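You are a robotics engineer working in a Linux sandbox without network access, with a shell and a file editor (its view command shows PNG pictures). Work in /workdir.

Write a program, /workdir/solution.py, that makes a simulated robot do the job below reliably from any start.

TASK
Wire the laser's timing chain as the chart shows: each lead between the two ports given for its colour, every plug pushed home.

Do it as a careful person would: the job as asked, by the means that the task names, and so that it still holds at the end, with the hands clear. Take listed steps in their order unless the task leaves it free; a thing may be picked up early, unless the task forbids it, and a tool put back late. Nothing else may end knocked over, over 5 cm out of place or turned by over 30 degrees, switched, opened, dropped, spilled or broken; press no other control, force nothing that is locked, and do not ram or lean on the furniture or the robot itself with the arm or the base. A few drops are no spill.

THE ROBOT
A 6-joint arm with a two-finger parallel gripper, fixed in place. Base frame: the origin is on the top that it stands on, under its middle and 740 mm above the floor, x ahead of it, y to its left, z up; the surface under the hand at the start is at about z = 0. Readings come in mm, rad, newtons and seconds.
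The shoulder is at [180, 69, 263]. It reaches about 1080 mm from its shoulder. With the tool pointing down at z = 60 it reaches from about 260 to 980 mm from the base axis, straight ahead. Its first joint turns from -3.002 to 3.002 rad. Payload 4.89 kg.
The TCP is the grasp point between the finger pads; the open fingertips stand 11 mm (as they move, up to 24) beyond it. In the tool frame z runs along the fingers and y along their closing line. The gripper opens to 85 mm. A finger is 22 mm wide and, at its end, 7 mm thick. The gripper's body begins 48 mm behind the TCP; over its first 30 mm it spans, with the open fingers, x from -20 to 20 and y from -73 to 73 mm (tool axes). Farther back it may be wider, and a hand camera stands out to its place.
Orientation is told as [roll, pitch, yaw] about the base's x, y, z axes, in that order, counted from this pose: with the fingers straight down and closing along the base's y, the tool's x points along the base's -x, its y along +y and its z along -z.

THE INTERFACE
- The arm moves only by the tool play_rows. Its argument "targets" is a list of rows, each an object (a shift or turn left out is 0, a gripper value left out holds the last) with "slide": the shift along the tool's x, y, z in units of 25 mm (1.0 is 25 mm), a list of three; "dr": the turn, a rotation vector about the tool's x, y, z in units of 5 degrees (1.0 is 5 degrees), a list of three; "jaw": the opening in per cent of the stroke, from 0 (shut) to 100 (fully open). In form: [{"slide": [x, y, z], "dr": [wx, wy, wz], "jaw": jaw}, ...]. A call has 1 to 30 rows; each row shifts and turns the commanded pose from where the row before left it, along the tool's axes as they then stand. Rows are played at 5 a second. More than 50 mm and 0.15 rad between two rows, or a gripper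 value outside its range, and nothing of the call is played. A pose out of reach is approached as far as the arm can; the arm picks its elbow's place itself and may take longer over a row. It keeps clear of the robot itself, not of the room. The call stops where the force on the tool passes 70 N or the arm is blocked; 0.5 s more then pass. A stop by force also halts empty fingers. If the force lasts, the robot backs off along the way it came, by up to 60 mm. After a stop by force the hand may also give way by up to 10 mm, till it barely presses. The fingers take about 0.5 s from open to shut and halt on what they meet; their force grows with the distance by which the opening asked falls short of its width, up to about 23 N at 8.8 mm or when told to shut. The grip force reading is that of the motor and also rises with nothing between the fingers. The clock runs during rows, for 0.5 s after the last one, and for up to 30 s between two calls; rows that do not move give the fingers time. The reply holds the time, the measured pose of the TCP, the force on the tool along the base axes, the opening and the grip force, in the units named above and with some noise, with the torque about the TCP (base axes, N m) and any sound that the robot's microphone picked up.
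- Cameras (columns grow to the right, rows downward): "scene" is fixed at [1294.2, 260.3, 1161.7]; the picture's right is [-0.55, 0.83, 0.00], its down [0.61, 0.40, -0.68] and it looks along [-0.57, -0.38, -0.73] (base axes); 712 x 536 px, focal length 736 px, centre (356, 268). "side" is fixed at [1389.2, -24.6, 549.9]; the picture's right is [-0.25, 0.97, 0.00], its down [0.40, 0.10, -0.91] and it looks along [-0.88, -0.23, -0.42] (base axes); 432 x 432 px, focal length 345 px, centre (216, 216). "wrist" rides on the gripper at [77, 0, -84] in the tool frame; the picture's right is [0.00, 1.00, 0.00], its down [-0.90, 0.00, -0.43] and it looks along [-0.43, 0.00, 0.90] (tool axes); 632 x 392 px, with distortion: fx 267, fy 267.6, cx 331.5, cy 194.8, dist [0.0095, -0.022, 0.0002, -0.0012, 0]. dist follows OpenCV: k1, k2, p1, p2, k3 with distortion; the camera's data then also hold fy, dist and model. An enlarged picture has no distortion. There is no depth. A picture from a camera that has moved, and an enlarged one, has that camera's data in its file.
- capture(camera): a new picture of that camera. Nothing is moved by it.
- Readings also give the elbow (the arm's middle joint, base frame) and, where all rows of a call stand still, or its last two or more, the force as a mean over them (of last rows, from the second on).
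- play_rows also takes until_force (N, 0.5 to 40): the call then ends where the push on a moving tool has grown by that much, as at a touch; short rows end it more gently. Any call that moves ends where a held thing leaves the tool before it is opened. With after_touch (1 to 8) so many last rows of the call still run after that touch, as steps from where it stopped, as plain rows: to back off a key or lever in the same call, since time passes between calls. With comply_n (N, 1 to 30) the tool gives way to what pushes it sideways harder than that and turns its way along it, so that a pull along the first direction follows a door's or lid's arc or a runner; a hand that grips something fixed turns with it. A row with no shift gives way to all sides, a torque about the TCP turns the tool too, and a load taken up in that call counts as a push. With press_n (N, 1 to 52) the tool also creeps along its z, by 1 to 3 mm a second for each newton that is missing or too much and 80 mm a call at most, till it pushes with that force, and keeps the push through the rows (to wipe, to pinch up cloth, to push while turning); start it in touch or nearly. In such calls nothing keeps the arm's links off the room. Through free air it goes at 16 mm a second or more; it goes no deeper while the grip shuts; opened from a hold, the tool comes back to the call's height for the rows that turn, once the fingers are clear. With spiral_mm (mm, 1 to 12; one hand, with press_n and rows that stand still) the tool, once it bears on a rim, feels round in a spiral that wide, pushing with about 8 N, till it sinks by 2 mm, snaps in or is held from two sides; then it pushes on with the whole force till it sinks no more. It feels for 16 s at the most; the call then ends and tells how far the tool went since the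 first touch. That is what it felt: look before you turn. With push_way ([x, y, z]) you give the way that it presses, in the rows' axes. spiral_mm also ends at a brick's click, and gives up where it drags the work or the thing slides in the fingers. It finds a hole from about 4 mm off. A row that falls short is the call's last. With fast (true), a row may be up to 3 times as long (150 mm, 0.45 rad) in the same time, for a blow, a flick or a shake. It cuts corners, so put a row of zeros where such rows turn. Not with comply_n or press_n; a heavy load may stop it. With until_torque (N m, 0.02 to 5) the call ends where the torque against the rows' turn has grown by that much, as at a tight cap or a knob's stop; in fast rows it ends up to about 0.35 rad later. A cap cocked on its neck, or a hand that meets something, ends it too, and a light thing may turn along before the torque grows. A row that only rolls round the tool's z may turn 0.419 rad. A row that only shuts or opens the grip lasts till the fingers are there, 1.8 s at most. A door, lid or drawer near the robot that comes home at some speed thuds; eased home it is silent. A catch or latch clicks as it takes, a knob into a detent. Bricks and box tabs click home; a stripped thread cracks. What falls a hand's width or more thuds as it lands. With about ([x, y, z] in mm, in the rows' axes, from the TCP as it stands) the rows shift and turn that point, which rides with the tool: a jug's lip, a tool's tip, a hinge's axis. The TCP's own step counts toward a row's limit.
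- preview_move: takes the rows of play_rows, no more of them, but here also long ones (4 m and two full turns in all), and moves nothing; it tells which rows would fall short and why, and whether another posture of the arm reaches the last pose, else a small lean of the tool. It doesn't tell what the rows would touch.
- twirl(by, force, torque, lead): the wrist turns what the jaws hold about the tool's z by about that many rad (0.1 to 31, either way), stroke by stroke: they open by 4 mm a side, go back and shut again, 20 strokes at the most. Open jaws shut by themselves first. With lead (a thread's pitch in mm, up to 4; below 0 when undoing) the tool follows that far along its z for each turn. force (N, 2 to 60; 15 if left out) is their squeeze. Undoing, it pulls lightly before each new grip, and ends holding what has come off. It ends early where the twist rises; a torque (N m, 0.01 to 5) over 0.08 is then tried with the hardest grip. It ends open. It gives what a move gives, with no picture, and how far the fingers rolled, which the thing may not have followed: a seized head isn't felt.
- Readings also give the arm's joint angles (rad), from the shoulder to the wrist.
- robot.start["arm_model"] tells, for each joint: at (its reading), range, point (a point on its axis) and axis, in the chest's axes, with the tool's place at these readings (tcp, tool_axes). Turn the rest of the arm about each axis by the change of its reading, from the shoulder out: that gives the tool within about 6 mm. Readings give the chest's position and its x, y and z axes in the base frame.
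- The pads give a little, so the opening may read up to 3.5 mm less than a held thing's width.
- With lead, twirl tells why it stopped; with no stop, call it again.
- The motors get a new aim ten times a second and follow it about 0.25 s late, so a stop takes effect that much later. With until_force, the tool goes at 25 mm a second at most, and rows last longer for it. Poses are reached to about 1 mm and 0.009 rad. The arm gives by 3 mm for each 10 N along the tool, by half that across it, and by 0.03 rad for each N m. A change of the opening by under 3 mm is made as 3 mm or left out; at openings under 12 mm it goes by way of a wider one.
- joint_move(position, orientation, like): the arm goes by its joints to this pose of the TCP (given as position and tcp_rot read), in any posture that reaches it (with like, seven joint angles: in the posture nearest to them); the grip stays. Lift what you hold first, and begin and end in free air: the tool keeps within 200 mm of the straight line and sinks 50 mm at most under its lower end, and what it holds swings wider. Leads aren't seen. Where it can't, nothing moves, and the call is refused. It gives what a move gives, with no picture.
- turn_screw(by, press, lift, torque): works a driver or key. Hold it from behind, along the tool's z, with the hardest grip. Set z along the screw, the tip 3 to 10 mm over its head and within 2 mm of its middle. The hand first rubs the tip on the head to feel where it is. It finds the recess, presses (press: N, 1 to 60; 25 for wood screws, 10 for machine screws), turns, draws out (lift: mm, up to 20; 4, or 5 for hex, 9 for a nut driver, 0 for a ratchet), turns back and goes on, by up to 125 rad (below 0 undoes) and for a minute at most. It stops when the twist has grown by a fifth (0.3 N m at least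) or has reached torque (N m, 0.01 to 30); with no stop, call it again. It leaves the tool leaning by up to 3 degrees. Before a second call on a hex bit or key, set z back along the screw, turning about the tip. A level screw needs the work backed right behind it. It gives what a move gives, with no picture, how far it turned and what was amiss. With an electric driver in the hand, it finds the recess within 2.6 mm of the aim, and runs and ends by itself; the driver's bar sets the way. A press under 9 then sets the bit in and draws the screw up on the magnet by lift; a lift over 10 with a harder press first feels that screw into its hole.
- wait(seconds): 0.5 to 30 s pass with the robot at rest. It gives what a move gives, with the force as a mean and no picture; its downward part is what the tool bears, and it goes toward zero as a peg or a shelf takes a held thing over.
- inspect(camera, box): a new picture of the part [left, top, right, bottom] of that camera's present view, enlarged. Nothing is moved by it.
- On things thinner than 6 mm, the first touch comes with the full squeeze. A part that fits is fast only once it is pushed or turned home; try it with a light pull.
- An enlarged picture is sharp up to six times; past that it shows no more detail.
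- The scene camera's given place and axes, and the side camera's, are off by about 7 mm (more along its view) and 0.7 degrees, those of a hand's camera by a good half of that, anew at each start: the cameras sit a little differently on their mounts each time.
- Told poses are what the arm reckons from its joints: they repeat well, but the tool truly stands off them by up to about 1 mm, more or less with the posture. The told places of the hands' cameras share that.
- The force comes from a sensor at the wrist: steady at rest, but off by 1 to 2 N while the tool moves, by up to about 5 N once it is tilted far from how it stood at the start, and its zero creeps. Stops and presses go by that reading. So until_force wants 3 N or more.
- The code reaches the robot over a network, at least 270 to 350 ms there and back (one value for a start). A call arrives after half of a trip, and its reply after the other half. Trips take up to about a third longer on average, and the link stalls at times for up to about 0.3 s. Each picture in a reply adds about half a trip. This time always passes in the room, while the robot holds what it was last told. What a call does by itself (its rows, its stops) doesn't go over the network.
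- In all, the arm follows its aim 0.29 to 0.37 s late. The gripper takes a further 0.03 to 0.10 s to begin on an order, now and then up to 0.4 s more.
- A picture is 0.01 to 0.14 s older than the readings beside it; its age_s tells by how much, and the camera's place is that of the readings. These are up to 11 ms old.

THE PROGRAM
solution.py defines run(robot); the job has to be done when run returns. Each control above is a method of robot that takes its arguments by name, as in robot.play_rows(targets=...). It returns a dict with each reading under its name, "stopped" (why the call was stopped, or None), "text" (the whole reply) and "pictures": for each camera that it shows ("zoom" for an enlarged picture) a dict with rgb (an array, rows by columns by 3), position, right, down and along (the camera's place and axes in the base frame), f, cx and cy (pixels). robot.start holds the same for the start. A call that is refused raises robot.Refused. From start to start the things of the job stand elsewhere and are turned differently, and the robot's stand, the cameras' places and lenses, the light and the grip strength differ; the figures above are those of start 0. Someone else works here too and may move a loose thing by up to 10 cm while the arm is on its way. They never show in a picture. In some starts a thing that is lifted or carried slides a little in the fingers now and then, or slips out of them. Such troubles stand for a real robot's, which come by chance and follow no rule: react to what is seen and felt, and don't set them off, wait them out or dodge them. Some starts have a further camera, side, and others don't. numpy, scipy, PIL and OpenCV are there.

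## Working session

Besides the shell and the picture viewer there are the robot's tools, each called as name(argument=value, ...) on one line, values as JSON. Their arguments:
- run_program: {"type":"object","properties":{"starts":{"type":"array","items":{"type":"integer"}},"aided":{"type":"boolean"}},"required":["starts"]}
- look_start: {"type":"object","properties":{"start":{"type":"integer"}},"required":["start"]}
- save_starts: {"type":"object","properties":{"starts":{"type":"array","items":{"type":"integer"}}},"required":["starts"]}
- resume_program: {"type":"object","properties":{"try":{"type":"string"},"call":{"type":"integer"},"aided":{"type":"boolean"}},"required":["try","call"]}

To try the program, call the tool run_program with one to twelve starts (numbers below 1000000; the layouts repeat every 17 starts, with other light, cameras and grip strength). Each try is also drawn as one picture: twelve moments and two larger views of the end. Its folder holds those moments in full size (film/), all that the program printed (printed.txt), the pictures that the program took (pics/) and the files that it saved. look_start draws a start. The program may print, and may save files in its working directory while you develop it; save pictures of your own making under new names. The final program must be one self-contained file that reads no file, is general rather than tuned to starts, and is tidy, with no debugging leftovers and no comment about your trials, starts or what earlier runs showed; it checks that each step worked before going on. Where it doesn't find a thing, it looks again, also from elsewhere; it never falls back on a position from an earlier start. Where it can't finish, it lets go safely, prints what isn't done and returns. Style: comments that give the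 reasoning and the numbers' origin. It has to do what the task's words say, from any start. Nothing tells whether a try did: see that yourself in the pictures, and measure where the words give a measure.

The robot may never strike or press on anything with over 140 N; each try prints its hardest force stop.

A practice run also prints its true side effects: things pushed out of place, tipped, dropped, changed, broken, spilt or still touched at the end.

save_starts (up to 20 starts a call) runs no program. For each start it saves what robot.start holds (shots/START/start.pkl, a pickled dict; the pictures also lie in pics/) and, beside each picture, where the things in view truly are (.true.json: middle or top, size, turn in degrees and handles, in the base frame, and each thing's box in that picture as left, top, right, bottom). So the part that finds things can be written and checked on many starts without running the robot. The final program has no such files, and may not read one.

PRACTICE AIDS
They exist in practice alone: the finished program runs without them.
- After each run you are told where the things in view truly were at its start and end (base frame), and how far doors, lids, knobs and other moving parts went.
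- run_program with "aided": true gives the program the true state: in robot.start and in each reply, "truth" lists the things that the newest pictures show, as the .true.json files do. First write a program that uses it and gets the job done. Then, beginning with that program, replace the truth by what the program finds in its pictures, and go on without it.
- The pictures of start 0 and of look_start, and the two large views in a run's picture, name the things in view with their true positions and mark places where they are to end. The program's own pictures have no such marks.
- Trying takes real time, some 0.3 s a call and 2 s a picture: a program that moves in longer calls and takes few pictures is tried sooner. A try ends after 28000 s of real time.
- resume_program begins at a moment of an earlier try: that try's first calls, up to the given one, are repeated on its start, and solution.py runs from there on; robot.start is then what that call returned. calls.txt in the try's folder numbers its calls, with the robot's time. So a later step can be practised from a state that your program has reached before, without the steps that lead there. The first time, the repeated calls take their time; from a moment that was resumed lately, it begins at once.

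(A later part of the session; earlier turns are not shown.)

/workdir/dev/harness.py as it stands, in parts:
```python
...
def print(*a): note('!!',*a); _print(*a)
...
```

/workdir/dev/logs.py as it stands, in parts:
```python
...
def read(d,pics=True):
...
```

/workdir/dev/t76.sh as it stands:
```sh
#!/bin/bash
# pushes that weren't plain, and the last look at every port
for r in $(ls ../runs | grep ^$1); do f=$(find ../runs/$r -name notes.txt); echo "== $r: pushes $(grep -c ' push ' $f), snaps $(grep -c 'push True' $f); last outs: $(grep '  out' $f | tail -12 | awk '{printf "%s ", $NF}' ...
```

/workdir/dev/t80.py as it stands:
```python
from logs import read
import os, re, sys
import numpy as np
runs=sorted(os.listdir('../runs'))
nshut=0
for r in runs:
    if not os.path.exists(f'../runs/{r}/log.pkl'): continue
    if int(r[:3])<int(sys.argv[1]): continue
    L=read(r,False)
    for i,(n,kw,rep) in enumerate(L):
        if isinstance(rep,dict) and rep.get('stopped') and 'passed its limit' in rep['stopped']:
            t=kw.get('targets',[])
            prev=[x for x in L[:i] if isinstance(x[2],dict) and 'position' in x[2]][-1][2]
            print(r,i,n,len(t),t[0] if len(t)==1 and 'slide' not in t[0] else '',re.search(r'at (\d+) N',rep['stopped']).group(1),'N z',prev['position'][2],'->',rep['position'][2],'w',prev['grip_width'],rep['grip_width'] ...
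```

run_program(starts=[7004,7006,7008,7011,7012,7021,7023,7025,7028,7029,7042,7045])

```text
start 7004: the program ran to its end; ended at 1110 s after 594 calls; force stops 0; side effects: none; picture: runs/058_start7004/film.png
truly, at the start (base frame, mm): green lead middle [746.0, -208.0, 3.0]; green plug middle [610.0, -123.0, 6.0], turned 63.0 degrees; green plug middle [592.0, -162.0, 6.0], turned 65.0 degrees; white lead middle [364.0, -169.0, 3.0]; white plug middle [476.0, -55.0, 7.0], turned -65.0 degrees; white plug middle [502.0, -89.0, 7.0], turned -130.0 degrees; red lead middle [726.0, -263.0, 3.0]; red plug middle [571.0, -246.0, 6.0], turned -93.0 degrees; red plug middle [564.0, -275.0, 6.0], turned -90.0 degrees; orange lead middle [276.0, -120.0, 4.0]; orange plug middle [424.0, -187.0, 7.0], turned 25.0 degrees; orange plug middle [396.0, -225.0, 7.0], turned -118.0 degrees; yellow lead middle [782.0, -323.0, 3.0]; yellow plug middle [622.0, -331.0, 7.0], turned 93.0 degrees; yellow plug middle [630.0, -373.0, 7.0], turned 59.0 degrees; blue lead middle [194.0, -388.0, 3.0]
truly, at the end (base frame, mm): green lead middle [533.0, -321.0, 23.0]; green plug middle [370.0, -438.0, 40.0], turned 177.0 degrees; green plug middle [545.0, -438.0, 40.0], turned 169.0 degrees; white lead middle [300.0, -338.0, 22.0]; white plug middle [155.0, -438.0, 39.0], turned 121.0 degrees; white plug middle [455.0, -438.0, 40.0], turned 172.0 degrees; red lead middle [687.0, -305.0, 19.0]; red plug middle [820.0, -421.0, 40.0], turned 4.0 degrees; red plug middle [635.0, -438.0, 40.0], turned 0.0 degrees; orange lead middle [246.0, -290.0, 15.0]; orange plug middle [210.0, -438.0, 40.0], turned 2.0 degrees; orange plug middle [310.0, -438.0, 39.0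], turned 128.0 degrees; yellow lead middle [666.0, -308.0, 15.0]; yellow plug middle [760.0, -423.0, 40.0], turned 142.0 degrees; yellow plug middle [590.0, -438.0, 40.0], turned 148.0 degrees; blue lead middle [282.0, -409.0, 19.0]
yellow lead to Q-SWITCH: the fingers came down on something
yellow lead to Q-SWITCH: the fingers came down on something
blue lead to TRIG: the plug has slid out of line in the fingers
blue lead to TRIG: the fingers came down on something
red lead to A: the lead is caught
All twelve plugs are home.
real 711 s, cpu 68 s

start 7006: the program ran to its end; ended at 1016 s after 540 calls; force stops 0; side effects: none; picture: runs/058_start7006/film.png
truly, at the start (base frame, mm): green lead middle [699.0, 75.0, 3.0]; green plug middle [556.0, 2.0, 7.0], turned -45.0 degrees; green plug middle [581.0, -33.0, 7.0], turned 114.0 degrees; white lead middle [254.0, -31.0, 3.0]; white plug middle [414.0, -33.0, 7.0], turned 90.0 degrees; white plug middle [407.0, -76.0, 7.0], turned -108.0 degrees; red lead middle [648.0, -178.0, 3.0]; red plug middle [490.0, -152.0, 7.0], turned -82.0 degrees; red plug middle [489.0, -195.0, 7.0], turned 78.0 degrees; orange lead middle [167.0, -181.0, 3.0]; orange plug middle [320.0, -132.0, 7.0], turned 109.0 degrees; orange plug middle [327.0, -175.0, 7.0], turned -89.0 degrees; yellow lead middle [726.0, -287.0, 3.0]; yellow plug middle [576.0, -256.0, 7.0], turned -103.0 degrees; yellow plug middle [563.0, -297.0, 7.0], turned 69.0 degrees; blue lead middle [192.0, -314.0, 3.0]
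truly, at the end (base frame, mm): green lead middle [412.0, -187.0, 16.0]; green plug middle [320.0, -338.0, 40.0], turned 178.0 degrees; green plug middle [495.0, -338.0, 40.0], turned 135.0 degrees; white lead middle [257.0, -224.0, 20.0]; white plug middle [105.0, -338.0, 40.0], turned -180.0 degrees; white plug middle [405.0, -338.0, 40.0], turned 178.0 degrees; red lead middle [670.0, -198.0, 15.0]; red plug middle [765.0, -338.0, 39.0], turned 122.0 degrees; red plug middle [585.0, -338.0, 40.0], turned 176.0 degrees; orange lead middle [206.0, -188.0, 15.0]; orange plug middle [160.0, -338.0, 40.0], turned 4.0 degrees; orange plug middle [260.0, -338.0, 40.0], turned 5.0 degrees; yellow lead middle [636.0, -204.0, 15.0]; yellow plug middle [705.0, -338.0, 40.0], turned 174.0 degrees; yellow plug middle [540.0, -338.0, 39.0], turned 4.0 degrees; blue lead middle [249.0, -260.0, 18.0]
blue lead to TRIG: the fingers came down on something
blue lead to TRIG: the lead is caught
All twelve plugs are home.
real 643 s, cpu 68 s

start 7008: the program ran to its end; ended at 1297 s after 727 calls; force stops 0; side effects: none; picture: runs/058_start7008/film.png
truly, at the start (base frame, mm): green lead middle [505.0, -556.0, 3.0]; green plug middle [432.0, -413.0, 7.0], turned -135.0 degrees; green plug middle [397.0, -438.0, 7.0], turned 24.0 degrees; white lead middle [198.0, -111.0, 3.0]; white plug middle [288.0, -243.0, 7.0], turned 36.0 degrees; white plug middle [250.0, -262.0, 7.0], turned -162.0 degrees; red lead middle [297.0, -598.0, 3.0]; red plug middle [241.0, -444.0, 6.0], turned 26.0 degrees; red plug middle [205.0, -471.0, 6.0], turned 26.0 degrees; orange lead middle [111.0, -240.0, 3.0]; orange plug middle [232.0, -345.0, 7.0], turned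 50.0 degrees; orange plug middle [199.0, -374.0, 7.0], turned -148.0 degrees; yellow lead middle [325.0, -775.0, 3.0]; yellow plug middle [309.0, -615.0, 7.0], turned 7.0 degrees; yellow plug middle [266.0, -626.0, 7.0], turned -133.0 degrees; blue lead middle [-44.0, -316.0, 3.0]
truly, at the end (base frame, mm): green lead middle [214.0, -432.0, 19.0]; green plug middle [58.0, -466.0, 40.0], turned 133.0 degrees; green plug middle [182.0, -589.0, 40.0], turned 1.0 degrees; white lead middle [36.0, -330.0, 27.0]; white plug middle [-94.0, -314.0, 40.0], turned -46.0 degrees; white plug middle [118.0, -525.0, 40.0], turned 131.0 degrees; red lead middle [382.0, -683.0, 15.0]; red plug middle [246.0, -653.0, 40.0], turned -40.0 degrees; red plug middle [373.0, -780.0, 40.0], turned 133.0 degrees; orange lead middle [83.0, -280.0, 15.0]; orange plug middle [-56.0, -353.0, 39.0], turned -42.0 degrees; orange plug middle [15.0, -423.0, 40.0], turned -44.0 degrees; yellow lead middle [328.0, -715.0, 9.0]; yellow plug middle [330.0, -737.0, 40.0], turned 135.0 degrees; yellow plug middle [213.0, -621.0, 40.0], turned 135.0 degrees; blue lead middle [42.0, -363.0, 16.0]
yellow lead to B: the fingers came down on something
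white lead to CH 2: the port can't be reached with the plug held so
white lead to CH 2: the port can't be reached with the plug held so
All twelve plugs are home.
real 844 s, cpu 96 s

start 7011: the program ran to its end; ended at 1444 s after 722 calls; force stops 0; side effects: none; picture: runs/058_start7011/film.png
truly, at the start (base frame, mm): green lead middle [838.0, -11.0, 3.0]; green plug middle [681.0, 18.0, 7.0], turned -82.0 degrees; green plug middle [679.0, -25.0, 7.0], turned 77.0 degrees; white lead middle [245.0, -24.0, 3.0]; white plug middle [386.0, 59.0, 7.0], turned -79.0 degrees; white plug middle [396.0, 17.0, 7.0], turned 107.0 degrees; red lead middle [622.0, -248.0, 3.0]; red plug middle [468.0, -211.0, 7.0], turned 78.0 degrees; red plug middle [459.0, -253.0, 7.0], turned 34.0 degrees; orange lead middle [317.0, -2.0, 4.0]; orange plug middle [471.0, -51.0, 6.0], turned -113.0 degrees; orange plug middle [449.0, -89.0, 7.0], turned -112.0 degrees; yellow lead middle [815.0, -228.0, 3.0]; yellow plug middle [658.0, -193.0, 7.0], turned -53.0 degrees; yellow plug middle [656.0, -246.0, 7.0], turned 114.0 degrees; blue lead middle [236.0, -205.0, 3.0]
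truly, at the end (base frame, mm): green lead middle [461.0, -144.0, 20.0]; green plug middle [370.0, -288.0, 40.0], turned 173.0 degrees; green plug middle [545.0, -288.0, 40.0], turned 25.0 degrees; white lead middle [296.0, -184.0, 24.0]; white plug middle [154.0, -255.0, 40.0], turned -12.0 degrees; white plug middle [455.0, -288.0, 40.0], turned 110.0 degrees; red lead middle [745.0, -248.0, 20.0]; red plug middle [815.0, -288.0, 40.0], turned 176.0 degrees; red plug middle [635.0, -288.0, 40.0], turned 0.0 degrees; orange lead middle [267.0, -175.0, 20.0]; orange plug middle [310.0, -288.0, 40.0], turned 179.0 degrees; orange plug middle [208.0, -266.0, 40.0], turned -11.0 degrees; yellow lead middle [743.0, -197.0, 15.0]; yellow plug middle [755.0, -288.0, 40.0], turned 27.0 degrees; yellow plug middle [590.0, -288.0, 40.0], turned 14.0 degrees; blue lead middle [306.0, -191.0, 15.0]
orange lead to CH 1: the plug is not where it was seen
orange lead to MONITOR: the plug is not where it was seen
orange lead to CH 1: the plug is not where it was seen
orange lead to CH 1: the plug is not where it was seen
orange lead to CH 1: the plug is not where it was seen
orange lead to MONITOR: the fingers shut to 3.2 mm
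All twelve plugs are home.
real 965 s, cpu 102 s

start 7012: the program ran to its end; ended at 1022 s after 554 calls; force stops 0; side effects: none; picture: runs/058_start7012/film.png
truly, at the start (base frame, mm): green lead middle [591.0, -154.0, 3.0]; green plug middle [451.0, -231.0, 7.0], turned -43.0 degrees; green plug middle [477.0, -266.0, 7.0], turned 116.0 degrees; white lead middle [243.0, -65.0, 3.0]; white plug middle [395.0, -115.0, 7.0], turned 67.0 degrees; white plug middle [380.0, -149.0, 7.0], turned -152.0 degrees; red lead middle [810.0, -188.0, 3.0]; red plug middle [652.0, -213.0, 7.0], turned 140.0 degrees; red plug middle [664.0, -254.0, 7.0], turned 114.0 degrees; orange lead middle [355.0, -51.0, 3.0]; orange plug middle [503.0, -114.0, 7.0], turned 108.0 degrees; orange plug middle [481.0, -151.0, 7.0], turned 71.0 degrees; yellow lead middle [730.0, -201.0, 3.0]; yellow plug middle [590.0, -277.0, 6.0], turned 127.0 degrees; yellow plug middle [614.0, -312.0, 6.0], turned 129.0 degrees; blue lead middle [220.0, -288.0, 3.0]
truly, at the end (base frame, mm): green lead middle [386.0, -321.0, 43.0]; green plug middle [370.0, -388.0, 40.0], turned 178.0 degrees; green plug middle [545.0, -388.0, 40.0], turned 154.0 degrees; white lead middle [308.0, -274.0, 19.0]; white plug middle [156.0, -372.0, 40.0], turned 174.0 degrees; white plug middle [455.0, -388.0, 40.0], turned 9.0 degrees; red lead middle [775.0, -284.0, 16.0]; red plug middle [817.0, -372.0, 40.0], turned -179.0 degrees; red plug middle [636.0, -388.0, 40.0], turned 63.0 degrees; orange lead middle [278.0, -232.0, 18.0]; orange plug middle [211.0, -375.0, 40.0], turned 3.0 degrees; orange plug middle [310.0, -388.0, 40.0], turned 175.0 degrees; yellow lead middle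 [711.0, -263.0, 18.0]; yellow plug middle [758.0, -373.0, 40.0], turned 177.0 degrees; yellow plug middle [590.0, -388.0, 40.0], turned -179.0 degrees; blue lead middle [287.0, -298.0, 25.0]
blue lead to TRIG: the fingers came down on something
blue lead to TRIG: the fingers came down on something
blue lead to TRIG: the lead is caught
blue lead to TRIG: the fingers came down on something
blue lead to TRIG: the fingers came down on something
All twelve plugs are home.
real 712 s, cpu 80 s

start 7021: the program ran to its end; ended at 1209 s after 611 calls; force stops 1, the hardest at 70 N; side effects: none; picture: runs/058_start7021/film.png
truly, at the start (base frame, mm): green lead middle [746.0, -208.0, 3.0]; green plug middle [610.0, -123.0, 6.0], turned 63.0 degrees; green plug middle [592.0, -162.0, 6.0], turned 65.0 degrees; white lead middle [364.0, -169.0, 3.0]; white plug middle [476.0, -55.0, 7.0], turned -65.0 degrees; white plug middle [502.0, -89.0, 7.0], turned -130.0 degrees; red lead middle [726.0, -263.0, 3.0]; red plug middle [571.0, -246.0, 6.0], turned -93.0 degrees; red plug middle [564.0, -275.0, 6.0], turned -90.0 degrees; orange lead middle [276.0, -120.0, 4.0]; orange plug middle [424.0, -187.0, 7.0], turned 25.0 degrees; orange plug middle [396.0, -225.0, 7.0], turned -118.0 degrees; yellow lead middle [782.0, -323.0, 3.0]; yellow plug middle [622.0, -331.0, 7.0], turned 93.0 degrees; yellow plug middle [630.0, -373.0, 7.0], turned 59.0 degrees; blue lead middle [194.0, -388.0, 3.0]
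truly, at the end (base frame, mm): green lead middle [526.0, -380.0, 25.0]; green plug middle [370.0, -438.0, 40.0], turned 0.0 degrees; green plug middle [545.0, -438.0, 39.0], turned 169.0 degrees; white lead middle [292.0, -350.0, 22.0]; white plug middle [155.0, -438.0, 40.0], turned 4.0 degrees; white plug middle [455.0, -438.0, 40.0], turned 3.0 degrees; red lead middle [727.0, -335.0, 13.0]; red plug middle [635.0, -438.0, 40.0], turned 173.0 degrees; red plug middle [821.0, -421.0, 40.0], turned 178.0 degrees; orange lead middle [247.0, -290.0, 16.0]; orange plug middle [210.0, -438.0, 40.0], turned 2.0 degrees; orange plug middle [310.0, -438.0, 40.0], turned 67.0 degrees; yellow lead middle [722.0, -368.0, 14.0]; yellow plug middle [761.0, -423.0, 40.0], turned 179.0 degrees; yellow plug middle [590.0, -438.0, 39.0], turned 43.0 degrees; blue lead middle [281.0, -384.0, 17.0]
yellow lead to Q-SWITCH: the fingers came down on something
yellow lead to Q-SWITCH: the fingers came down on something
yellow lead to Q-SWITCH: the fingers came down on something
yellow lead to Q-SWITCH: the lead is caught
yellow lead to Q-SWITCH: the fingers shut to 7.2 mm
blue lead to TRIG: the fingers shut to 18.4 mm
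All twelve plugs are home.
real 806 s, cpu 68 s

start 7023: the program ran to its end; ended at 1082 s after 595 calls; force stops 0; side effects: none; picture: runs/058_start7023/film.png
truly, at the start (base frame, mm): green lead middle [699.0, 75.0, 3.0]; green plug middle [556.0, 2.0, 7.0], turned -45.0 degrees; green plug middle [581.0, -33.0, 7.0], turned 114.0 degrees; white lead middle [254.0, -31.0, 3.0]; white plug middle [414.0, -33.0, 7.0], turned 90.0 degrees; white plug middle [407.0, -76.0, 7.0], turned -108.0 degrees; red lead middle [648.0, -178.0, 3.0]; red plug middle [490.0, -152.0, 7.0], turned -82.0 degrees; red plug middle [489.0, -195.0, 7.0], turned 78.0 degrees; orange lead middle [167.0, -181.0, 3.0]; orange plug middle [320.0, -132.0, 7.0], turned 109.0 degrees; orange plug middle [327.0, -175.0, 7.0], turned -89.0 degrees; yellow lead middle [726.0, -287.0, 3.0]; yellow plug middle [576.0, -256.0, 7.0], turned -103.0 degrees; yellow plug middle [563.0, -297.0, 7.0], turned 69.0 degrees; blue lead middle [192.0, -314.0, 3.0]
truly, at the end (base frame, mm): green lead middle [412.0, -187.0, 14.0]; green plug middle [320.0, -338.0, 40.0], turned 64.0 degrees; green plug middle [495.0, -338.0, 39.0], turned 51.0 degrees; white lead middle [242.0, -250.0, 23.0]; white plug middle [405.0, -338.0, 40.0], turned 26.0 degrees; white plug middle [105.0, -338.0, 40.0], turned 0.0 degrees; red lead middle [671.0, -198.0, 15.0]; red plug middle [765.0, -338.0, 39.0], turned 63.0 degrees; red plug middle [585.0, -338.0, 39.0], turned 31.0 degrees; orange lead middle [175.0, -199.0, 17.0]; orange plug middle [160.0, -338.0, 40.0], turned 0.0 degrees; orange plug middle [260.0, -338.0, 41.0], turned -8.0 degrees; yellow lead middle [637.0, -204.0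, 15.0]; yellow plug middle [705.0, -338.0, 39.0], turned 101.0 degrees; yellow plug middle [540.0, -338.0, 39.0], turned 5.0 degrees; blue lead middle [249.0, -260.0, 15.0]
white lead to E: the fingers came down on something
orange lead to MONITOR: the fingers came down on something
orange lead to MONITOR: the fingers came down on something
All twelve plugs are home.
real 693 s, cpu 71 s

start 7025: the program ran to its end; ended at 1358 s after 688 calls; force stops 0; side effects: none; picture: runs/058_start7025/film.png
truly, at the start (base frame, mm): green lead middle [505.0, -556.0, 3.0]; green plug middle [432.0, -413.0, 7.0], turned -135.0 degrees; green plug middle [397.0, -438.0, 7.0], turned 24.0 degrees; white lead middle [198.0, -111.0, 3.0]; white plug middle [288.0, -243.0, 7.0], turned 36.0 degrees; white plug middle [250.0, -262.0, 7.0], turned -162.0 degrees; red lead middle [297.0, -598.0, 3.0]; red plug middle [241.0, -444.0, 6.0], turned 26.0 degrees; red plug middle [205.0, -471.0, 6.0], turned 26.0 degrees; orange lead middle [111.0, -240.0, 3.0]; orange plug middle [232.0, -345.0, 7.0], turned 50.0 degrees; orange plug middle [199.0, -374.0, 7.0], turned -148.0 degrees; yellow lead middle [325.0, -775.0, 3.0]; yellow plug middle [309.0, -615.0, 7.0], turned 7.0 degrees; yellow plug middle [266.0, -626.0, 7.0], turned -133.0 degrees; blue lead middle [-44.0, -316.0, 3.0]
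truly, at the end (base frame, mm): green lead middle [220.0, -439.0, 20.0]; green plug middle [58.0, -466.0, 40.0], turned -51.0 degrees; green plug middle [182.0, -589.0, 40.0], turned -11.0 degrees; white lead middle [31.0, -335.0, 18.0]; white plug middle [-94.0, -313.0, 40.0], turned -44.0 degrees; white plug middle [118.0, -525.0, 40.0], turned 132.0 degrees; red lead middle [409.0, -694.0, 16.0]; red plug middle [373.0, -780.0, 40.0], turned 133.0 degrees; red plug middle [246.0, -653.0, 40.0], turned 128.0 degrees; orange lead middle [79.0, -278.0, 21.0]; orange plug middle [15.0, -423.0, 40.0], turned -47.0 degrees; orange plug middle [-55.0, -352.0, 40.0], turned 135.0 degrees; yellow lead middle [340.0, -712.0, 10.0]; yellow plug middle [330.0, -737.0, 40.0], turned 5.0 degrees; yellow plug middle [214.0, -621.0, 40.0], turned -42.0 degrees; blue lead middle [26.0, -354.0, 24.0]
orange lead to MONITOR: the plug is not where it was seen
orange lead to MONITOR: the fingers came down on something
orange lead to MONITOR: the plug is not where it was seen
orange lead to MONITOR: the plug is not where it was seen
orange lead to MONITOR: the plug is not where it was seen
orange lead to MONITOR: the fingers came down on something
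All twelve plugs are home.
real 845 s, cpu 93 s

start 7028: the program ran to its end; ended at 1314 s after 672 calls; force stops 0; side effects: none; picture: runs/058_start7028/film.png
truly, at the start (base frame, mm): green lead middle [838.0, -11.0, 3.0]; green plug middle [681.0, 18.0, 7.0], turned -82.0 degrees; green plug middle [679.0, -25.0, 7.0], turned 77.0 degrees; white lead middle [245.0, -24.0, 3.0]; white plug middle [386.0, 59.0, 7.0], turned -79.0 degrees; white plug middle [396.0, 17.0, 7.0], turned 107.0 degrees; red lead middle [622.0, -248.0, 3.0]; red plug middle [468.0, -211.0, 7.0], turned 78.0 degrees; red plug middle [459.0, -253.0, 7.0], turned 34.0 degrees; orange lead middle [317.0, -2.0, 4.0]; orange plug middle [471.0, -51.0, 6.0], turned -113.0 degrees; orange plug middle [449.0, -89.0, 7.0], turned -112.0 degrees; yellow lead middle [815.0, -228.0, 3.0]; yellow plug middle [658.0, -193.0, 7.0], turned -53.0 degrees; yellow plug middle [656.0, -246.0, 7.0], turned 114.0 degrees; blue lead middle [236.0, -205.0, 3.0]
truly, at the end (base frame, mm): green lead middle [466.0, -151.0, 20.0]; green plug middle [370.0, -288.0, 40.0], turned 177.0 degrees; green plug middle [545.0, -288.0, 40.0], turned 170.0 degrees; white lead middle [302.0, -174.0, 18.0]; white plug middle [154.0, -255.0, 40.0], turned -11.0 degrees; white plug middle [455.0, -288.0, 40.0], turned 12.0 degrees; red lead middle [744.0, -248.0, 21.0]; red plug middle [815.0, -288.0, 41.0], turned -120.0 degrees; red plug middle [635.0, -288.0, 40.0], turned -1.0 degrees; orange lead middle [266.0, -152.0, 16.0]; orange plug middle [310.0, -288.0, 40.0], turned 179.0 degrees; orange plug middle [208.0, -266.0, 40.0], turned -16.0 degrees; yellow lead middle [743.0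, -196.0, 15.0]; yellow plug middle [755.0, -288.0, 40.0], turned 178.0 degrees; yellow plug middle [591.0, -288.0, 39.0], turned 22.0 degrees; blue lead middle [270.0, -218.0, 22.0]
blue lead to TRIG: the lead is caught
All twelve plugs are home.
real 890 s, cpu 87 s

start 7029: the program ran to its end; ended at 1053 s after 559 calls; force stops 0; side effects: none; picture: runs/058_start7029/film.png
truly, at the start (base frame, mm): green lead middle [591.0, -154.0, 3.0]; green plug middle [451.0, -231.0, 7.0], turned -43.0 degrees; green plug middle [477.0, -266.0, 7.0], turned 116.0 degrees; white lead middle [243.0, -65.0, 3.0]; white plug middle [395.0, -115.0, 7.0], turned 67.0 degrees; white plug middle [380.0, -149.0, 7.0], turned -152.0 degrees; red lead middle [810.0, -188.0, 3.0]; red plug middle [652.0, -213.0, 7.0], turned 140.0 degrees; red plug middle [664.0, -254.0, 7.0], turned 114.0 degrees; orange lead middle [355.0, -51.0, 3.0]; orange plug middle [503.0, -114.0, 7.0], turned 108.0 degrees; orange plug middle [481.0, -151.0, 7.0], turned 71.0 degrees; yellow lead middle [730.0, -201.0, 3.0]; yellow plug middle [590.0, -277.0, 6.0], turned 127.0 degrees; yellow plug middle [614.0, -312.0, 6.0], turned 129.0 degrees; blue lead middle [220.0, -288.0, 3.0]
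truly, at the end (base frame, mm): green lead middle [457.0, -249.0, 16.0]; green plug middle [545.0, -388.0, 40.0], turned 38.0 degrees; green plug middle [370.0, -388.0, 40.0], turned 176.0 degrees; white lead middle [311.0, -265.0, 21.0]; white plug middle [155.0, -372.0, 40.0], turned 177.0 degrees; white plug middle [455.0, -388.0, 40.0], turned 147.0 degrees; red lead middle [777.0, -282.0, 14.0]; red plug middle [817.0, -372.0, 39.0], turned 175.0 degrees; red plug middle [635.0, -388.0, 40.0], turned 179.0 degrees; orange lead middle [251.0, -235.0, 15.0]; orange plug middle [210.0, -375.0, 40.0], turned 172.0 degrees; orange plug middle [310.0, -388.0, 39.0], turned 87.0 degrees; yellow lead middle [724.0, -283.0, 18.0]; yellow plug middle [757.0, -373.0, 40.0], turned 176.0 degrees; yellow plug middle [590.0, -388.0, 40.0], turned 177.0 degrees; blue lead middle [303.0, -293.0, 17.0]
blue lead to TRIG: the fingers came down on something
white lead to E: the fingers came down on something
white lead to E: the fingers came down on something
All twelve plugs are home.
real 689 s, cpu 66 s

start 7042: the program ran to its end; ended at 1187 s after 638 calls; force stops 0; side effects: none; picture: runs/058_start7042/film.png
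truly, at the start (base frame, mm): green lead middle [505.0, -556.0, 3.0]; green plug middle [432.0, -413.0, 7.0], turned -135.0 degrees; green plug middle [397.0, -438.0, 7.0], turned 24.0 degrees; white lead middle [198.0, -111.0, 3.0]; white plug middle [288.0, -243.0, 7.0], turned 36.0 degrees; white plug middle [250.0, -262.0, 7.0], turned -162.0 degrees; red lead middle [297.0, -598.0, 3.0]; red plug middle [241.0, -444.0, 6.0], turned 26.0 degrees; red plug middle [205.0, -471.0, 6.0], turned 26.0 degrees; orange lead middle [111.0, -240.0, 3.0]; orange plug middle [232.0, -345.0, 7.0], turned 50.0 degrees; orange plug middle [199.0, -374.0, 7.0], turned -148.0 degrees; yellow lead middle [325.0, -775.0, 3.0]; yellow plug middle [309.0, -615.0, 7.0], turned 7.0 degrees; yellow plug middle [266.0, -626.0, 7.0], turned -133.0 degrees; blue lead middle [-44.0, -316.0, 3.0]
truly, at the end (base frame, mm): green lead middle [163.0, -500.0, 29.0]; green plug middle [58.0, -466.0, 40.0], turned 128.0 degrees; green plug middle [182.0, -589.0, 40.0], turned -15.0 degrees; white lead middle [53.0, -325.0, 31.0]; white plug middle [-94.0, -314.0, 40.0], turned -46.0 degrees; white plug middle [118.0, -526.0, 40.0], turned 131.0 degrees; red lead middle [408.0, -698.0, 16.0]; red plug middle [373.0, -780.0, 40.0], turned 134.0 degrees; red plug middle [246.0, -653.0, 40.0], turned 129.0 degrees; orange lead middle [77.0, -274.0, 17.0]; orange plug middle [-55.0, -353.0, 40.0], turned -45.0 degrees; orange plug middle [15.0, -423.0, 40.0], turned -44.0 degrees; yellow lead middle [330.0, -714.0, 9.0]; yellow plug middle [330.0, -737.0, 40.0], turned 117.0 degrees; yellow plug middle [213.0, -621.0, 40.0], turned 136.0 degrees; blue lead middle [20.0, -355.0, 22.0]
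blue lead to D: the plug doesn't go into the port
All twelve plugs are home.
real 844 s, cpu 79 s

start 7045: the program ran to its end; ended at 1073 s after 575 calls; force stops 0; side effects: none; picture: runs/058_start7045/film.png
truly, at the start (base frame, mm): green lead middle [838.0, -11.0, 3.0]; green plug middle [681.0, 18.0, 7.0], turned -82.0 degrees; green plug middle [679.0, -25.0, 7.0], turned 77.0 degrees; white lead middle [245.0, -24.0, 3.0]; white plug middle [386.0, 59.0, 7.0], turned -79.0 degrees; white plug middle [396.0, 17.0, 7.0], turned 107.0 degrees; red lead middle [622.0, -248.0, 3.0]; red plug middle [468.0, -211.0, 7.0], turned 78.0 degrees; red plug middle [459.0, -253.0, 7.0], turned 34.0 degrees; orange lead middle [317.0, -2.0, 4.0]; orange plug middle [471.0, -51.0, 6.0], turned -113.0 degrees; orange plug middle [449.0, -89.0, 7.0], turned -112.0 degrees; yellow lead middle [815.0, -228.0, 3.0]; yellow plug middle [658.0, -193.0, 7.0], turned -53.0 degrees; yellow plug middle [656.0, -246.0, 7.0], turned 114.0 degrees; blue lead middle [236.0, -205.0, 3.0]
truly, at the end (base frame, mm): green lead middle [400.0, -228.0, 37.0]; green plug middle [370.0, -288.0, 40.0], turned 173.0 degrees; green plug middle [544.0, -288.0, 40.0], turned 5.0 degrees; white lead middle [299.0, -180.0, 18.0]; white plug middle [156.0, -258.0, 39.0], turned -11.0 degrees; white plug middle [455.0, -288.0, 40.0], turned 10.0 degrees; red lead middle [745.0, -249.0, 19.0]; red plug middle [815.0, -288.0, 40.0], turned -13.0 degrees; red plug middle [635.0, -288.0, 40.0], turned 0.0 degrees; orange lead middle [221.0, -156.0, 14.0]; orange plug middle [210.0, -270.0, 40.0], turned -12.0 degrees; orange plug middle [310.0, -288.0, 40.0], turned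 0.0 degrees; yellow lead middle [742.0, -194.0, 15.0]; yellow plug middle [755.0, -288.0, 40.0], turned 176.0 degrees; yellow plug middle [591.0, -288.0, 40.0], turned 9.0 degrees; blue lead middle [308.0, -189.0, 15.0]
orange lead to MONITOR: the lead is caught
orange lead to MONITOR: the fingers came down on something
All twelve plugs are home.
real 775 s, cpu 78 s
```

```bash
cd /workdir/dev && python3 t80.py 58; ./t76.sh 058
```

```text
058_start7021 150 play_rows 1 {'jaw': 0.0} 70 N z 27.1 -> 30.0 w 15.6 7.2 F before [-0.2, -0.2, -0.8]
== 058_start7004: pushes 12, snaps 12; last outs: -0.2 0.0 -0.2 0.0 0.2 -0.0 -0.1 -0.1 0.2 -0.3 0.5 0.2 
== 058_start7006: pushes 12, snaps 12; last outs: 0.3 0.1 0.2 0.3 -0.0 0.2 -0.1 -0.3 -0.1 -0.3 -0.4 -0.0 
== 058_start7008: pushes 14, snaps 12; last outs: -0.4 -0.5 -0.0 -0.1 0.2 -0.0 0.1 -0.2 -1.2 1.1 -0.1 -0.6 
[638]   push False -7.8/0 -7.8/6 -7.8/11 -7.8/15 -7.9/18 -8.3/21 [ 1. 21.  3.]
[642]   out CH 1 0.7
[686]   push False -8.0/0 -8.1/4 -8.0/9 -8.1/13 -8.2/15 -8.2/19 -8.7/22 [ 0. 22.  3.]
[690]   out CH 1 1.0
== 058_start7011: pushes 13, snaps 12; last outs: -0.3 -0.3 -0.1 0.1 0.0 0.2 0.1 -0.1 -0.2 -0.2 -0.0 0.2 
[685]   push False -6.6/0 -6.6/6 -6.9/9 -7.8/9 -9.0/11 -8.9/15 -9.0/17 -9.0/19 -9.0/23 [ 2. 23.  4.]
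[689]   out GATE -0.6
== 058_start7012: pushes 12, snaps 12; last outs: -0.4 -0.2 0.1 -0.2 0.1 0.1 -0.0 -0.3 0.3 -0.3 -0.1 -0.1 
== 058_start7021: pushes 12, snaps 12; last outs: -0.5 0.1 0.0 0.4 0.4 0.0 -0.1 -0.3 -0.3 -0.2 -0.2 -0.0 
== 058_start7023: pushes 13, snaps 12; last outs: 0.7 0.1 0.3 0.6 0.4 -0.0 -0.2 0.3 -0.5 -0.3 -0.1 -0.4 
[114]   push False -7.9/0 -7.9/6 -8.1/10 -8.1/12 -8.2/14 -8.2/18 -8.2/20 [-1. 20.  4.]
[118]   out B 0.5
== 058_start7025: pushes 12, snaps 12; last outs: -0.5 -0.2 -0.2 0.5 -0.5 -0.2 -0.3 -0.3 -0.4 -0.1 0.2 -0.3 
== 058_start7028: pushes 12, snaps 12; last outs: -1.1 -0.4 -0.4 0.4 0.0 -0.1 0.1 0.0 -0.4 -0.7 -0.3 -1.0 
== 058_start7029: pushes 12, snaps 12; last outs: 0.1 -0.5 -0.2 -0.1 -0.0 0.1 0.0 -0.3 0.2 -0.2 -0.2 -0.3 
== 058_start7042: pushes 18, snaps 12; last outs: -0.3 0.1 -0.0 -0.4 0.6 0.1 -0.1 0.1 -0.1 -0.2 -0.2 -0.2 
[311]   push False 3.0/0 1.6/-0 1.5/4 1.4/8 1.0/12 0.6/16 [ 0. 16. -2.]
[322]   push False 3.3/0 1.5/1 -0.0/1 -1.2/4 -1.4/8 -1.5/12 -1.4/12 [ 0. 12. -1.]
[332]   push False 3.1/0 1.4/-0 0.2/0 -0.1/4 -0.2/8 -0.3/12 [-0. 12. -1.]
[342]   push False 3.4/0 1.9/0 0.3/1 0.2/5 0.0/9 0.0/13 [ 0. 13. -1.]
[353]   push False 3.3/0 1.8/0 -0.3/0 -0.5/4 -0.7/8 -0.7/12 -0.8/14 [-1. 14. -1.]
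[363]   push False 3.1/0 1.6/0 0.1/1 0.0/5 -0.2/10 -0.3/13 [-0. 13. -1.]
== 058_start7045: pushes 13, snaps 12; last outs: -0.5 -0.3 -0.3 0.2 -0.1 0.4 0.3 -0.2 -0.1 -0.2 0.4 -0.1 
[442]   push False -8.2/0 -8.2/5 -8.4/12 -8.4/15 -8.4/19 -9.3/19 -10.2/21 [-1. 21.  3.]
[446]   out CH 2 1.8
```

```bash
cd /workdir/dev && python3 logs.py 058_start7021 144 153 | cut -c1-170; f=$(find ../runs/058_start7021 -name notes.txt); grep -E "^\[(1[3-5][0-9])\]" $f | cut -c1-170; echo; f=$(find ../runs/058_start7045 -name notes.txt); grep -E "^\[(4[0-7][0-9])\]" $f | cut -c1-190; echo; f=$(find ../runs/058_start7008 -name notes.txt); grep -E "^\[(6[0-9][0-9]|7[0-9][0-9])\]" $f | grep "CH 1\|push" | cut -c1-190; grep -B3 -A6 "== orange CH 1" $f | cut -c1-200|tail -12
```

```text
144 inspect {'camera': 'wrist', 'box': [156, 117, 356, 241]}
145 play_rows 2 {} t 314.2 [757.0, -100.4, 90.3] [0.003, -0.215, 2.403] F [-0.5, -0.5, -1.0] w 19.6  {}
146 inspect {'camera': 'wrist', 'box': [231, 117, 431, 240]}
147 play_rows 2 {} t 316.1 [765.0, -107.3, 67.8] [-0.005, -0.351, 2.288] F [-0.7, 0.0, -1.0] w 22.4  {}
148 play_rows 1 {'until_force': 6.0} t 318.7 [764.4, -105.4, 26.8] [0.002, -0.352, 2.284] F [-0.4, 0.0, -0.4] w 22.4  {}
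149 play_rows 1 {} t 320.7 [764.8, -105.5, 27.1] [-0.002, -0.361, 2.286] F [-0.2, -0.2, -0.8] w 15.6  {}
150 play_rows 1 {} t 321.8 [765.2, -106.4, 30.0] [-0.005, -0.358, 2.29] F [-0.4, 0.8, -0.3] w 7.2 stopped in row 1: the force on the tool passed its limit at  {'stops so 
151 play_rows 1 {} t 323.2 [765.5, -106.3, 30.6] [-0.004, -0.36, 2.29] F [-0.5, -0.3, -1.3] w 19.2  {'stops so far': '1, the hardest at 70 N'}
152 play_rows 6 {} t 325.4 [776.2, -120.7, 91.1] [-0.003, -0.358, 2.29] F [-1.6, 0.2, -1.1] w 19.2  {'stops so far': '1, the hardest at 70 N'}
[132] == yellow Q-SWITCH [ 97. 330.] -102 0.96 
[132]   laying [156. 311.  25.] to [246. 314.  27.] -28 skew 0 r 2.0 set()
[142] == yellow Q-SWITCH [206. 361.] -132 0.98 
[146]   measured [751.1 -93.1   6.8] 0.5 2 [1.   0.77 0.92 0.96 0.85 0.86 0.93]
[146]   hold Hold(tilt=20, back=50, sink=5.5) -7 0
[150] !! yellow lead to Q-SWITCH: the fingers shut to 7.2 mm
[154] == blue D [-198.   99.] 111 0.98 
[158]   measured [ 348.4 -355.6    6.7] 0.3 2 [1.   1.   1.   0.96 0.88 1.   1.  ]
[158]   hold Hold(tilt=20, back=38, sink=5.5) 0 0

[402]   held [ 0.1  0.2 -0.4] 1.1 0.57 12.7 36.7
[403]   ports [[-0.3, 0.0, -0.5]]
[404]   start [-0.5  2.8 -1.4] [-0.3  3.  -0.5] 0.0 [5. 5.] None False
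[418]   push True 2.8/0 1.5/-0 -0.4/2 -1.4/3 -2.2/7 -3.5/8 -3.8/9 -4.5/12 -4.9/14 -5.1/16 -5.3/18 -9.4/11 -9.4/14 -9.4/16 [-2. 16.  4.]
[422]   sits CH 2 [0.9 2.2 1. ] [1.   1.   1.   0.92 0.62 1.   0.86]
[422]   out CH 2 2.2
[424]   sits CH 2 [-0.2  0.9  0.9] [1.   0.09 1.   0.5  0.85 0.71 0.86]
[424]   out CH 2 0.7
[426]   sits E [ 0.3 -0.4  0.9] [1.   0.82 1.   0.92 0.92 0.86 0.86]
[426]   out E 0.1
[428]   sits CH 2 [-0.5  1.   1. ] [1.   0.09 1.   0.5  0.92 0.86 0.86]
[428]   out CH 2 0.9
[431]   sits CH 2 [0.5 1.  1.5] [1. 1. 1. 1. 1. 1. 1.]
[431]   out CH 2 0.7
[442]   push False -8.2/0 -8.2/5 -8.4/12 -8.4/15 -8.4/19 -9.3/19 -10.2/21 [-1. 21.  3.]
[446]   sits CH 2 [0.7 1.8 0.7] [1.   1.   1.   0.75 0.62 0.86 0.86]
[446]   out CH 2 1.8
[448]   sits CH 2 [-0.   0.5  1.3] [1.   0.18 1.   0.5  0.85 0.86 0.86]
[448]   out CH 2 0.5
[450] == orange MONITOR [-66. 197.] 117 0.91 {'green', 'white', 'blue', 'yellow'}
[450]   laying [-143.  166.   25.] to [-95. 246.  27.] 18 skew 0 r 2.0 {'green', 'white', 'blue', 'yellow'}
[457] !! orange lead to MONITOR: the lead is caught
[461] == orange MONITOR [-62. 221.] 54 0.82 {'green'}
[461]   laying [-125.  256.   25.] to [-173.  321.   27.] 28 skew 0 r 2.0 {'green'}
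[471] == orange CH 1 [-103.  336.] 108 0.97 {'white'}
[476]   measured [442.2  32.5   5.9] 1.2 2 [1.   1.   1.   0.92 0.88 0.86 1.  ]
[477]   hold Hold(tilt=20, back=38, sink=5.5) 0 0

[602]   sits CH 1 [0.1 0.7 0.7] [1.   1.   1.   1.   0.85 1.   1.  ]
[602]   out CH 1 0.7
[624]   sits CH 1 [0.3 1.  0.4] [1.   1.   1.   1.   0.77 1.   1.  ]
[624]   out CH 1 1.0
[628]   sits CH 1 [0.2 1.  0.3] [1.   1.   1.   1.   0.85 0.86 0.86]
[628]   out CH 1 1.0
[638]   push False -7.8/0 -7.8/6 -7.8/11 -7.8/15 -7.9/18 -8.3/21 [ 1. 21.  3.]
[642]   sits CH 1 [0.8 0.7 1. ] [1.   1.   1.   0.92 0.54 1.   1.  ]
[642]   out CH 1 0.7
[671]   sits CH 1 [0.3 1.1 0.7] [1.   1.   1.   1.   0.85 1.   1.  ]
[671]   out CH 1 1.1
[675]   sits CH 1 [0.3 1.  0.5] [1.   1.   1.   1.   0.92 0.86 1.  ]
[675]   out CH 1 1.0
[686]   push False -8.0/0 -8.1/4 -8.0/9 -8.1/13 -8.2/15 -8.2/19 -8.7/22 [ 0. 22.  3.]
[690]   sits CH 1 [0.7 1.  0.9] [1.   1.   1.   1.   0.77 1.   1.  ]
[690]   out CH 1 1.0
[719]   sits CH 1 [0.3 1.1 0.9] [1.   1.   1.   1.   0.92 1.   1.  ]
[719]   out CH 1 1.1
[558]   push True 3.0/0 1.7/-0 -0.3/-0 -1.4/0 -2.7/3 -3.7/5 -4.7/7 -4.9/9 -5.8/11 -6.0/12 -6.7/15 -9.2/9 -10.5/9 -10.5/12 -10.6/16 [-0. 16.  1.]
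[562]   sits MONITOR [ 0.6 -1.2  1.1] [1.   0.18 1.   0.92 0.62 0.86 1.  ]
[562]   out MONITOR -1.2
[564] == orange CH 1 [-133.  223.] 81 0.96 
[568]   measured [ 234.1 -349.2    6.2] 1.0 2 [0.91 1.   1.   0.88 0.92 0.86 0.93]
[569]   hold Hold(tilt=20, back=38, sink=5.5) 0 0
[577]   held [ 0.1 -0.7 -0.3] 1.0 0.58 12.8 30.3
[577]   ports [[-0.4, -0.0, 0.0]]
[578]   start [0.  2.6 0.1] [-0.4  3.   0. ] 0.0 [5. 5.] None False
[592]   push True 2.7/0 1.3/-0 -0.1/2 -1.1/4 -1.6/6 -2.9/8 -3.5/10 -4.2/13 -6.6/11 -7.8/9 -8.7/10 -8.8/14 -8.8/15 -8.8/19 [-0. 19.  4.]
```

```bash
cd /workdir/dev && cat > t82.py <<'E'
from logs import read
import os, sys, collections
import numpy as np
rows=[]
for r in sorted(os.listdir('../runs')):
    if not r.startswith(tuple(sys.argv[1:])): continue
    L=read(r,False)
    for i,(n,kw,rep) in enumerate(L):
        t=kw.get('targets',[])
        if n=='play_rows' and len(t)==1 and t[0].get('jaw')==0:
            a=L[i-1][2]; b=[x for x in L[:i-1] if isinstance(x[2],dict) and 'position' in x[2]][-1][2]
            rows.append((r[-4:],i,b['grip_width'],a['grip_width'],a['gripper_force'],rep['grip_width'],round(rep['position'][2]-a['position'][2],1)))
print(len(rows))
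print(sorted(collections.Counter((round(x[3]*2)/2,round(x[5]*2)/2) for x in rows).items()))
for x in rows:
    if x[3]>13.3 or x[6]>0.6: print(x)
E
python3 t82.py 058
```

```text
215
[((11.5, 2.5), 3), ((11.5, 3.0), 19), ((11.5, 3.5), 3), ((12.0, 2.5), 3), ((12.0, 3.0), 9), ((12.5, 2.5), 2), ((12.5, 3.0), 3), ((12.5, 3.5), 1), ((12.5, 12.5), 24), ((13.0, 3.0), 1), ((13.0, 13.0), 141), ((13.5, 12.5), 1), ((13.5, 13.0), 1), ((13.5, 13.5), 2), ((15.5, 7.0), 1), ((19.5, 18.5), 1)]
('7004', 83, 14.4, 11.5, 0.1, 2.9, 1.4)
('7021', 150, 22.4, 15.6, 10.9, 7.2, 2.9)
('7021', 197, 24.8, 19.6, 16.5, 18.4, -0.1)
('7023', 107, 21.6, 13.7, 13.7, 13.3, 0.0)
('7029', 355, 14.8, 11.5, 0.1, 2.9, 1.0)
```

```bash
cd /workdir/dev && f=$(find ../runs/058_start7042 -name notes.txt); grep -E "^\[(29[0-9]|3[0-9][0-9]|40[0-9])\]" $f | cut -c1-170; python3 - <<'E'
from logs import read
import cv2, numpy as np
L=read('058_start7042',True)
ims=[]
for i,(n,kw,rep) in enumerate(L):
    if 295<=i<=395 and n=='inspect' and len(ims)<12:
        p=rep['pictures']['zoom']['rgb']
        im=cv2.resize(p[...,::-1].copy(),(450,279))
        cv2.putText(im,str(i),(5,20),0,0.7,(0,255,255),2); ims.append(im)
while len(ims)%4: ims.append(ims[0]*0)
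cv2.imwrite('m1.png',np.vstack([np.hstack(ims[k:k+4]) for k in range(0,len(ims),4)]))
E
```

```text
[291] == blue D [-160.  133.] 54 0.96 
[295]   measured [ 152.6 -394.9    6. ] -0.4 2 [1.   1.   0.38 1.   0.96 1.   1.  ]
[295]   hold Hold(tilt=20, back=50, sink=5.5) 0 0
[302]   held [-1.6 -0.4 -5.7] 8.0 0.38 12.9 39.2
[304]   held [-1.1 -0.2 -4.4] 4.4 0.41 12.9 38.9
[304]   ports []
[305]   start [ 0.3  3.1 -0.5] [0. 3. 0.] 0.0 [5. 5.] None False
[311]   push False 3.0/0 1.6/-0 1.5/4 1.4/8 1.0/12 0.6/16 [ 0. 16. -2.]
[314]   held [0.7 0.2 2.8] -1.9 0.48 12.9 38.7
[315]   start [0.3 3.2 0.7] [0. 3. 0.] 0.0 [5. 5.] None False
[322]   push False 3.3/0 1.5/1 -0.0/1 -1.2/4 -1.4/8 -1.5/12 -1.4/12 [ 0. 12. -1.]
[325]   held [-0.   0.   0.8] -1.6 0.47 12.9 39.2
[326]   start [-0.3  3.1  2.3] [0. 3. 0.] 0.0 [5. 5.] None False
[332]   push False 3.1/0 1.4/-0 0.2/0 -0.1/4 -0.2/8 -0.3/12 [-0. 12. -1.]
[335]   held [ 0.2 -0.1  2.3] -3.4 0.45 12.9 38.1
[336]   start [ 0.4  3.4 -1.9] [0. 3. 0.] 0.0 [5. 5.] None False
[342]   push False 3.4/0 1.9/0 0.3/1 0.2/5 0.0/9 0.0/13 [ 0. 13. -1.]
[345]   held [-0.   0.   0.4] -0.7 0.41 12.9 39.1
[346]   start [2.4 3.3 0.4] [0. 3. 0.] 0.0 [5. 5.] None False
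[353]   push False 3.3/0 1.8/0 -0.3/0 -0.5/4 -0.7/8 -0.7/12 -0.8/14 [-1. 14. -1.]
[356]   held [0.  0.  0.8] -1.3 0.41 12.9 38.7
[357]   start [-1.5  3.2  0. ] [0. 3. 0.] 0.0 [5. 5.] None False
[363]   push False 3.1/0 1.6/0 0.1/1 0.0/5 -0.2/10 -0.3/13 [-0. 13. -1.]
[366]   held [0.1 0.  0.8] -1.0 0.38 12.9 39.3
[371]   sits D [-0. -0.  0.] [0. 0. 0. 0. 0. 0. 0.]
[373]   sits D [-0. -2. -0.] [0.   0.   0.   0.   0.08 0.   0.  ]
[373] !! blue lead to D: the plug doesn't go into the port
[377] == blue D [-116.  305.] 159 0.98 
[381]   measured [ 304.5 -303.2    6.2] -2.3 2 [1.   1.   1.   0.92 0.58 0.79 0.93]
[381]   hold Hold(tilt=20, back=38, sink=5.5) 0 0
[388]   held [ 0.4 -0.4  0.2] 0.6 0.57 12.9 33.6
[388]   ports [[0.2, 0.0, -0.1]]
[389]   start [ 0.1  3.1 -0.8] [ 0.2  3.  -0.1] 0.0 [5. 5.] None False
[404]   push True 3.0/0 1.6/0 0.2/0 -1.6/2 -2.5/4 -3.6/6 -4.7/8 -5.3/10 -5.5/12 -6.0/14 -9.6/10 -10.2/9 -10.2/11 -10.2/15 -10.3/16 [-2. 16.  2.]
[408]   sits D [ 0.4 -0.8  0. ] [1.   1.   1.   1.   0.69 0.86 1.  ]
[408]   out D -0.8
```

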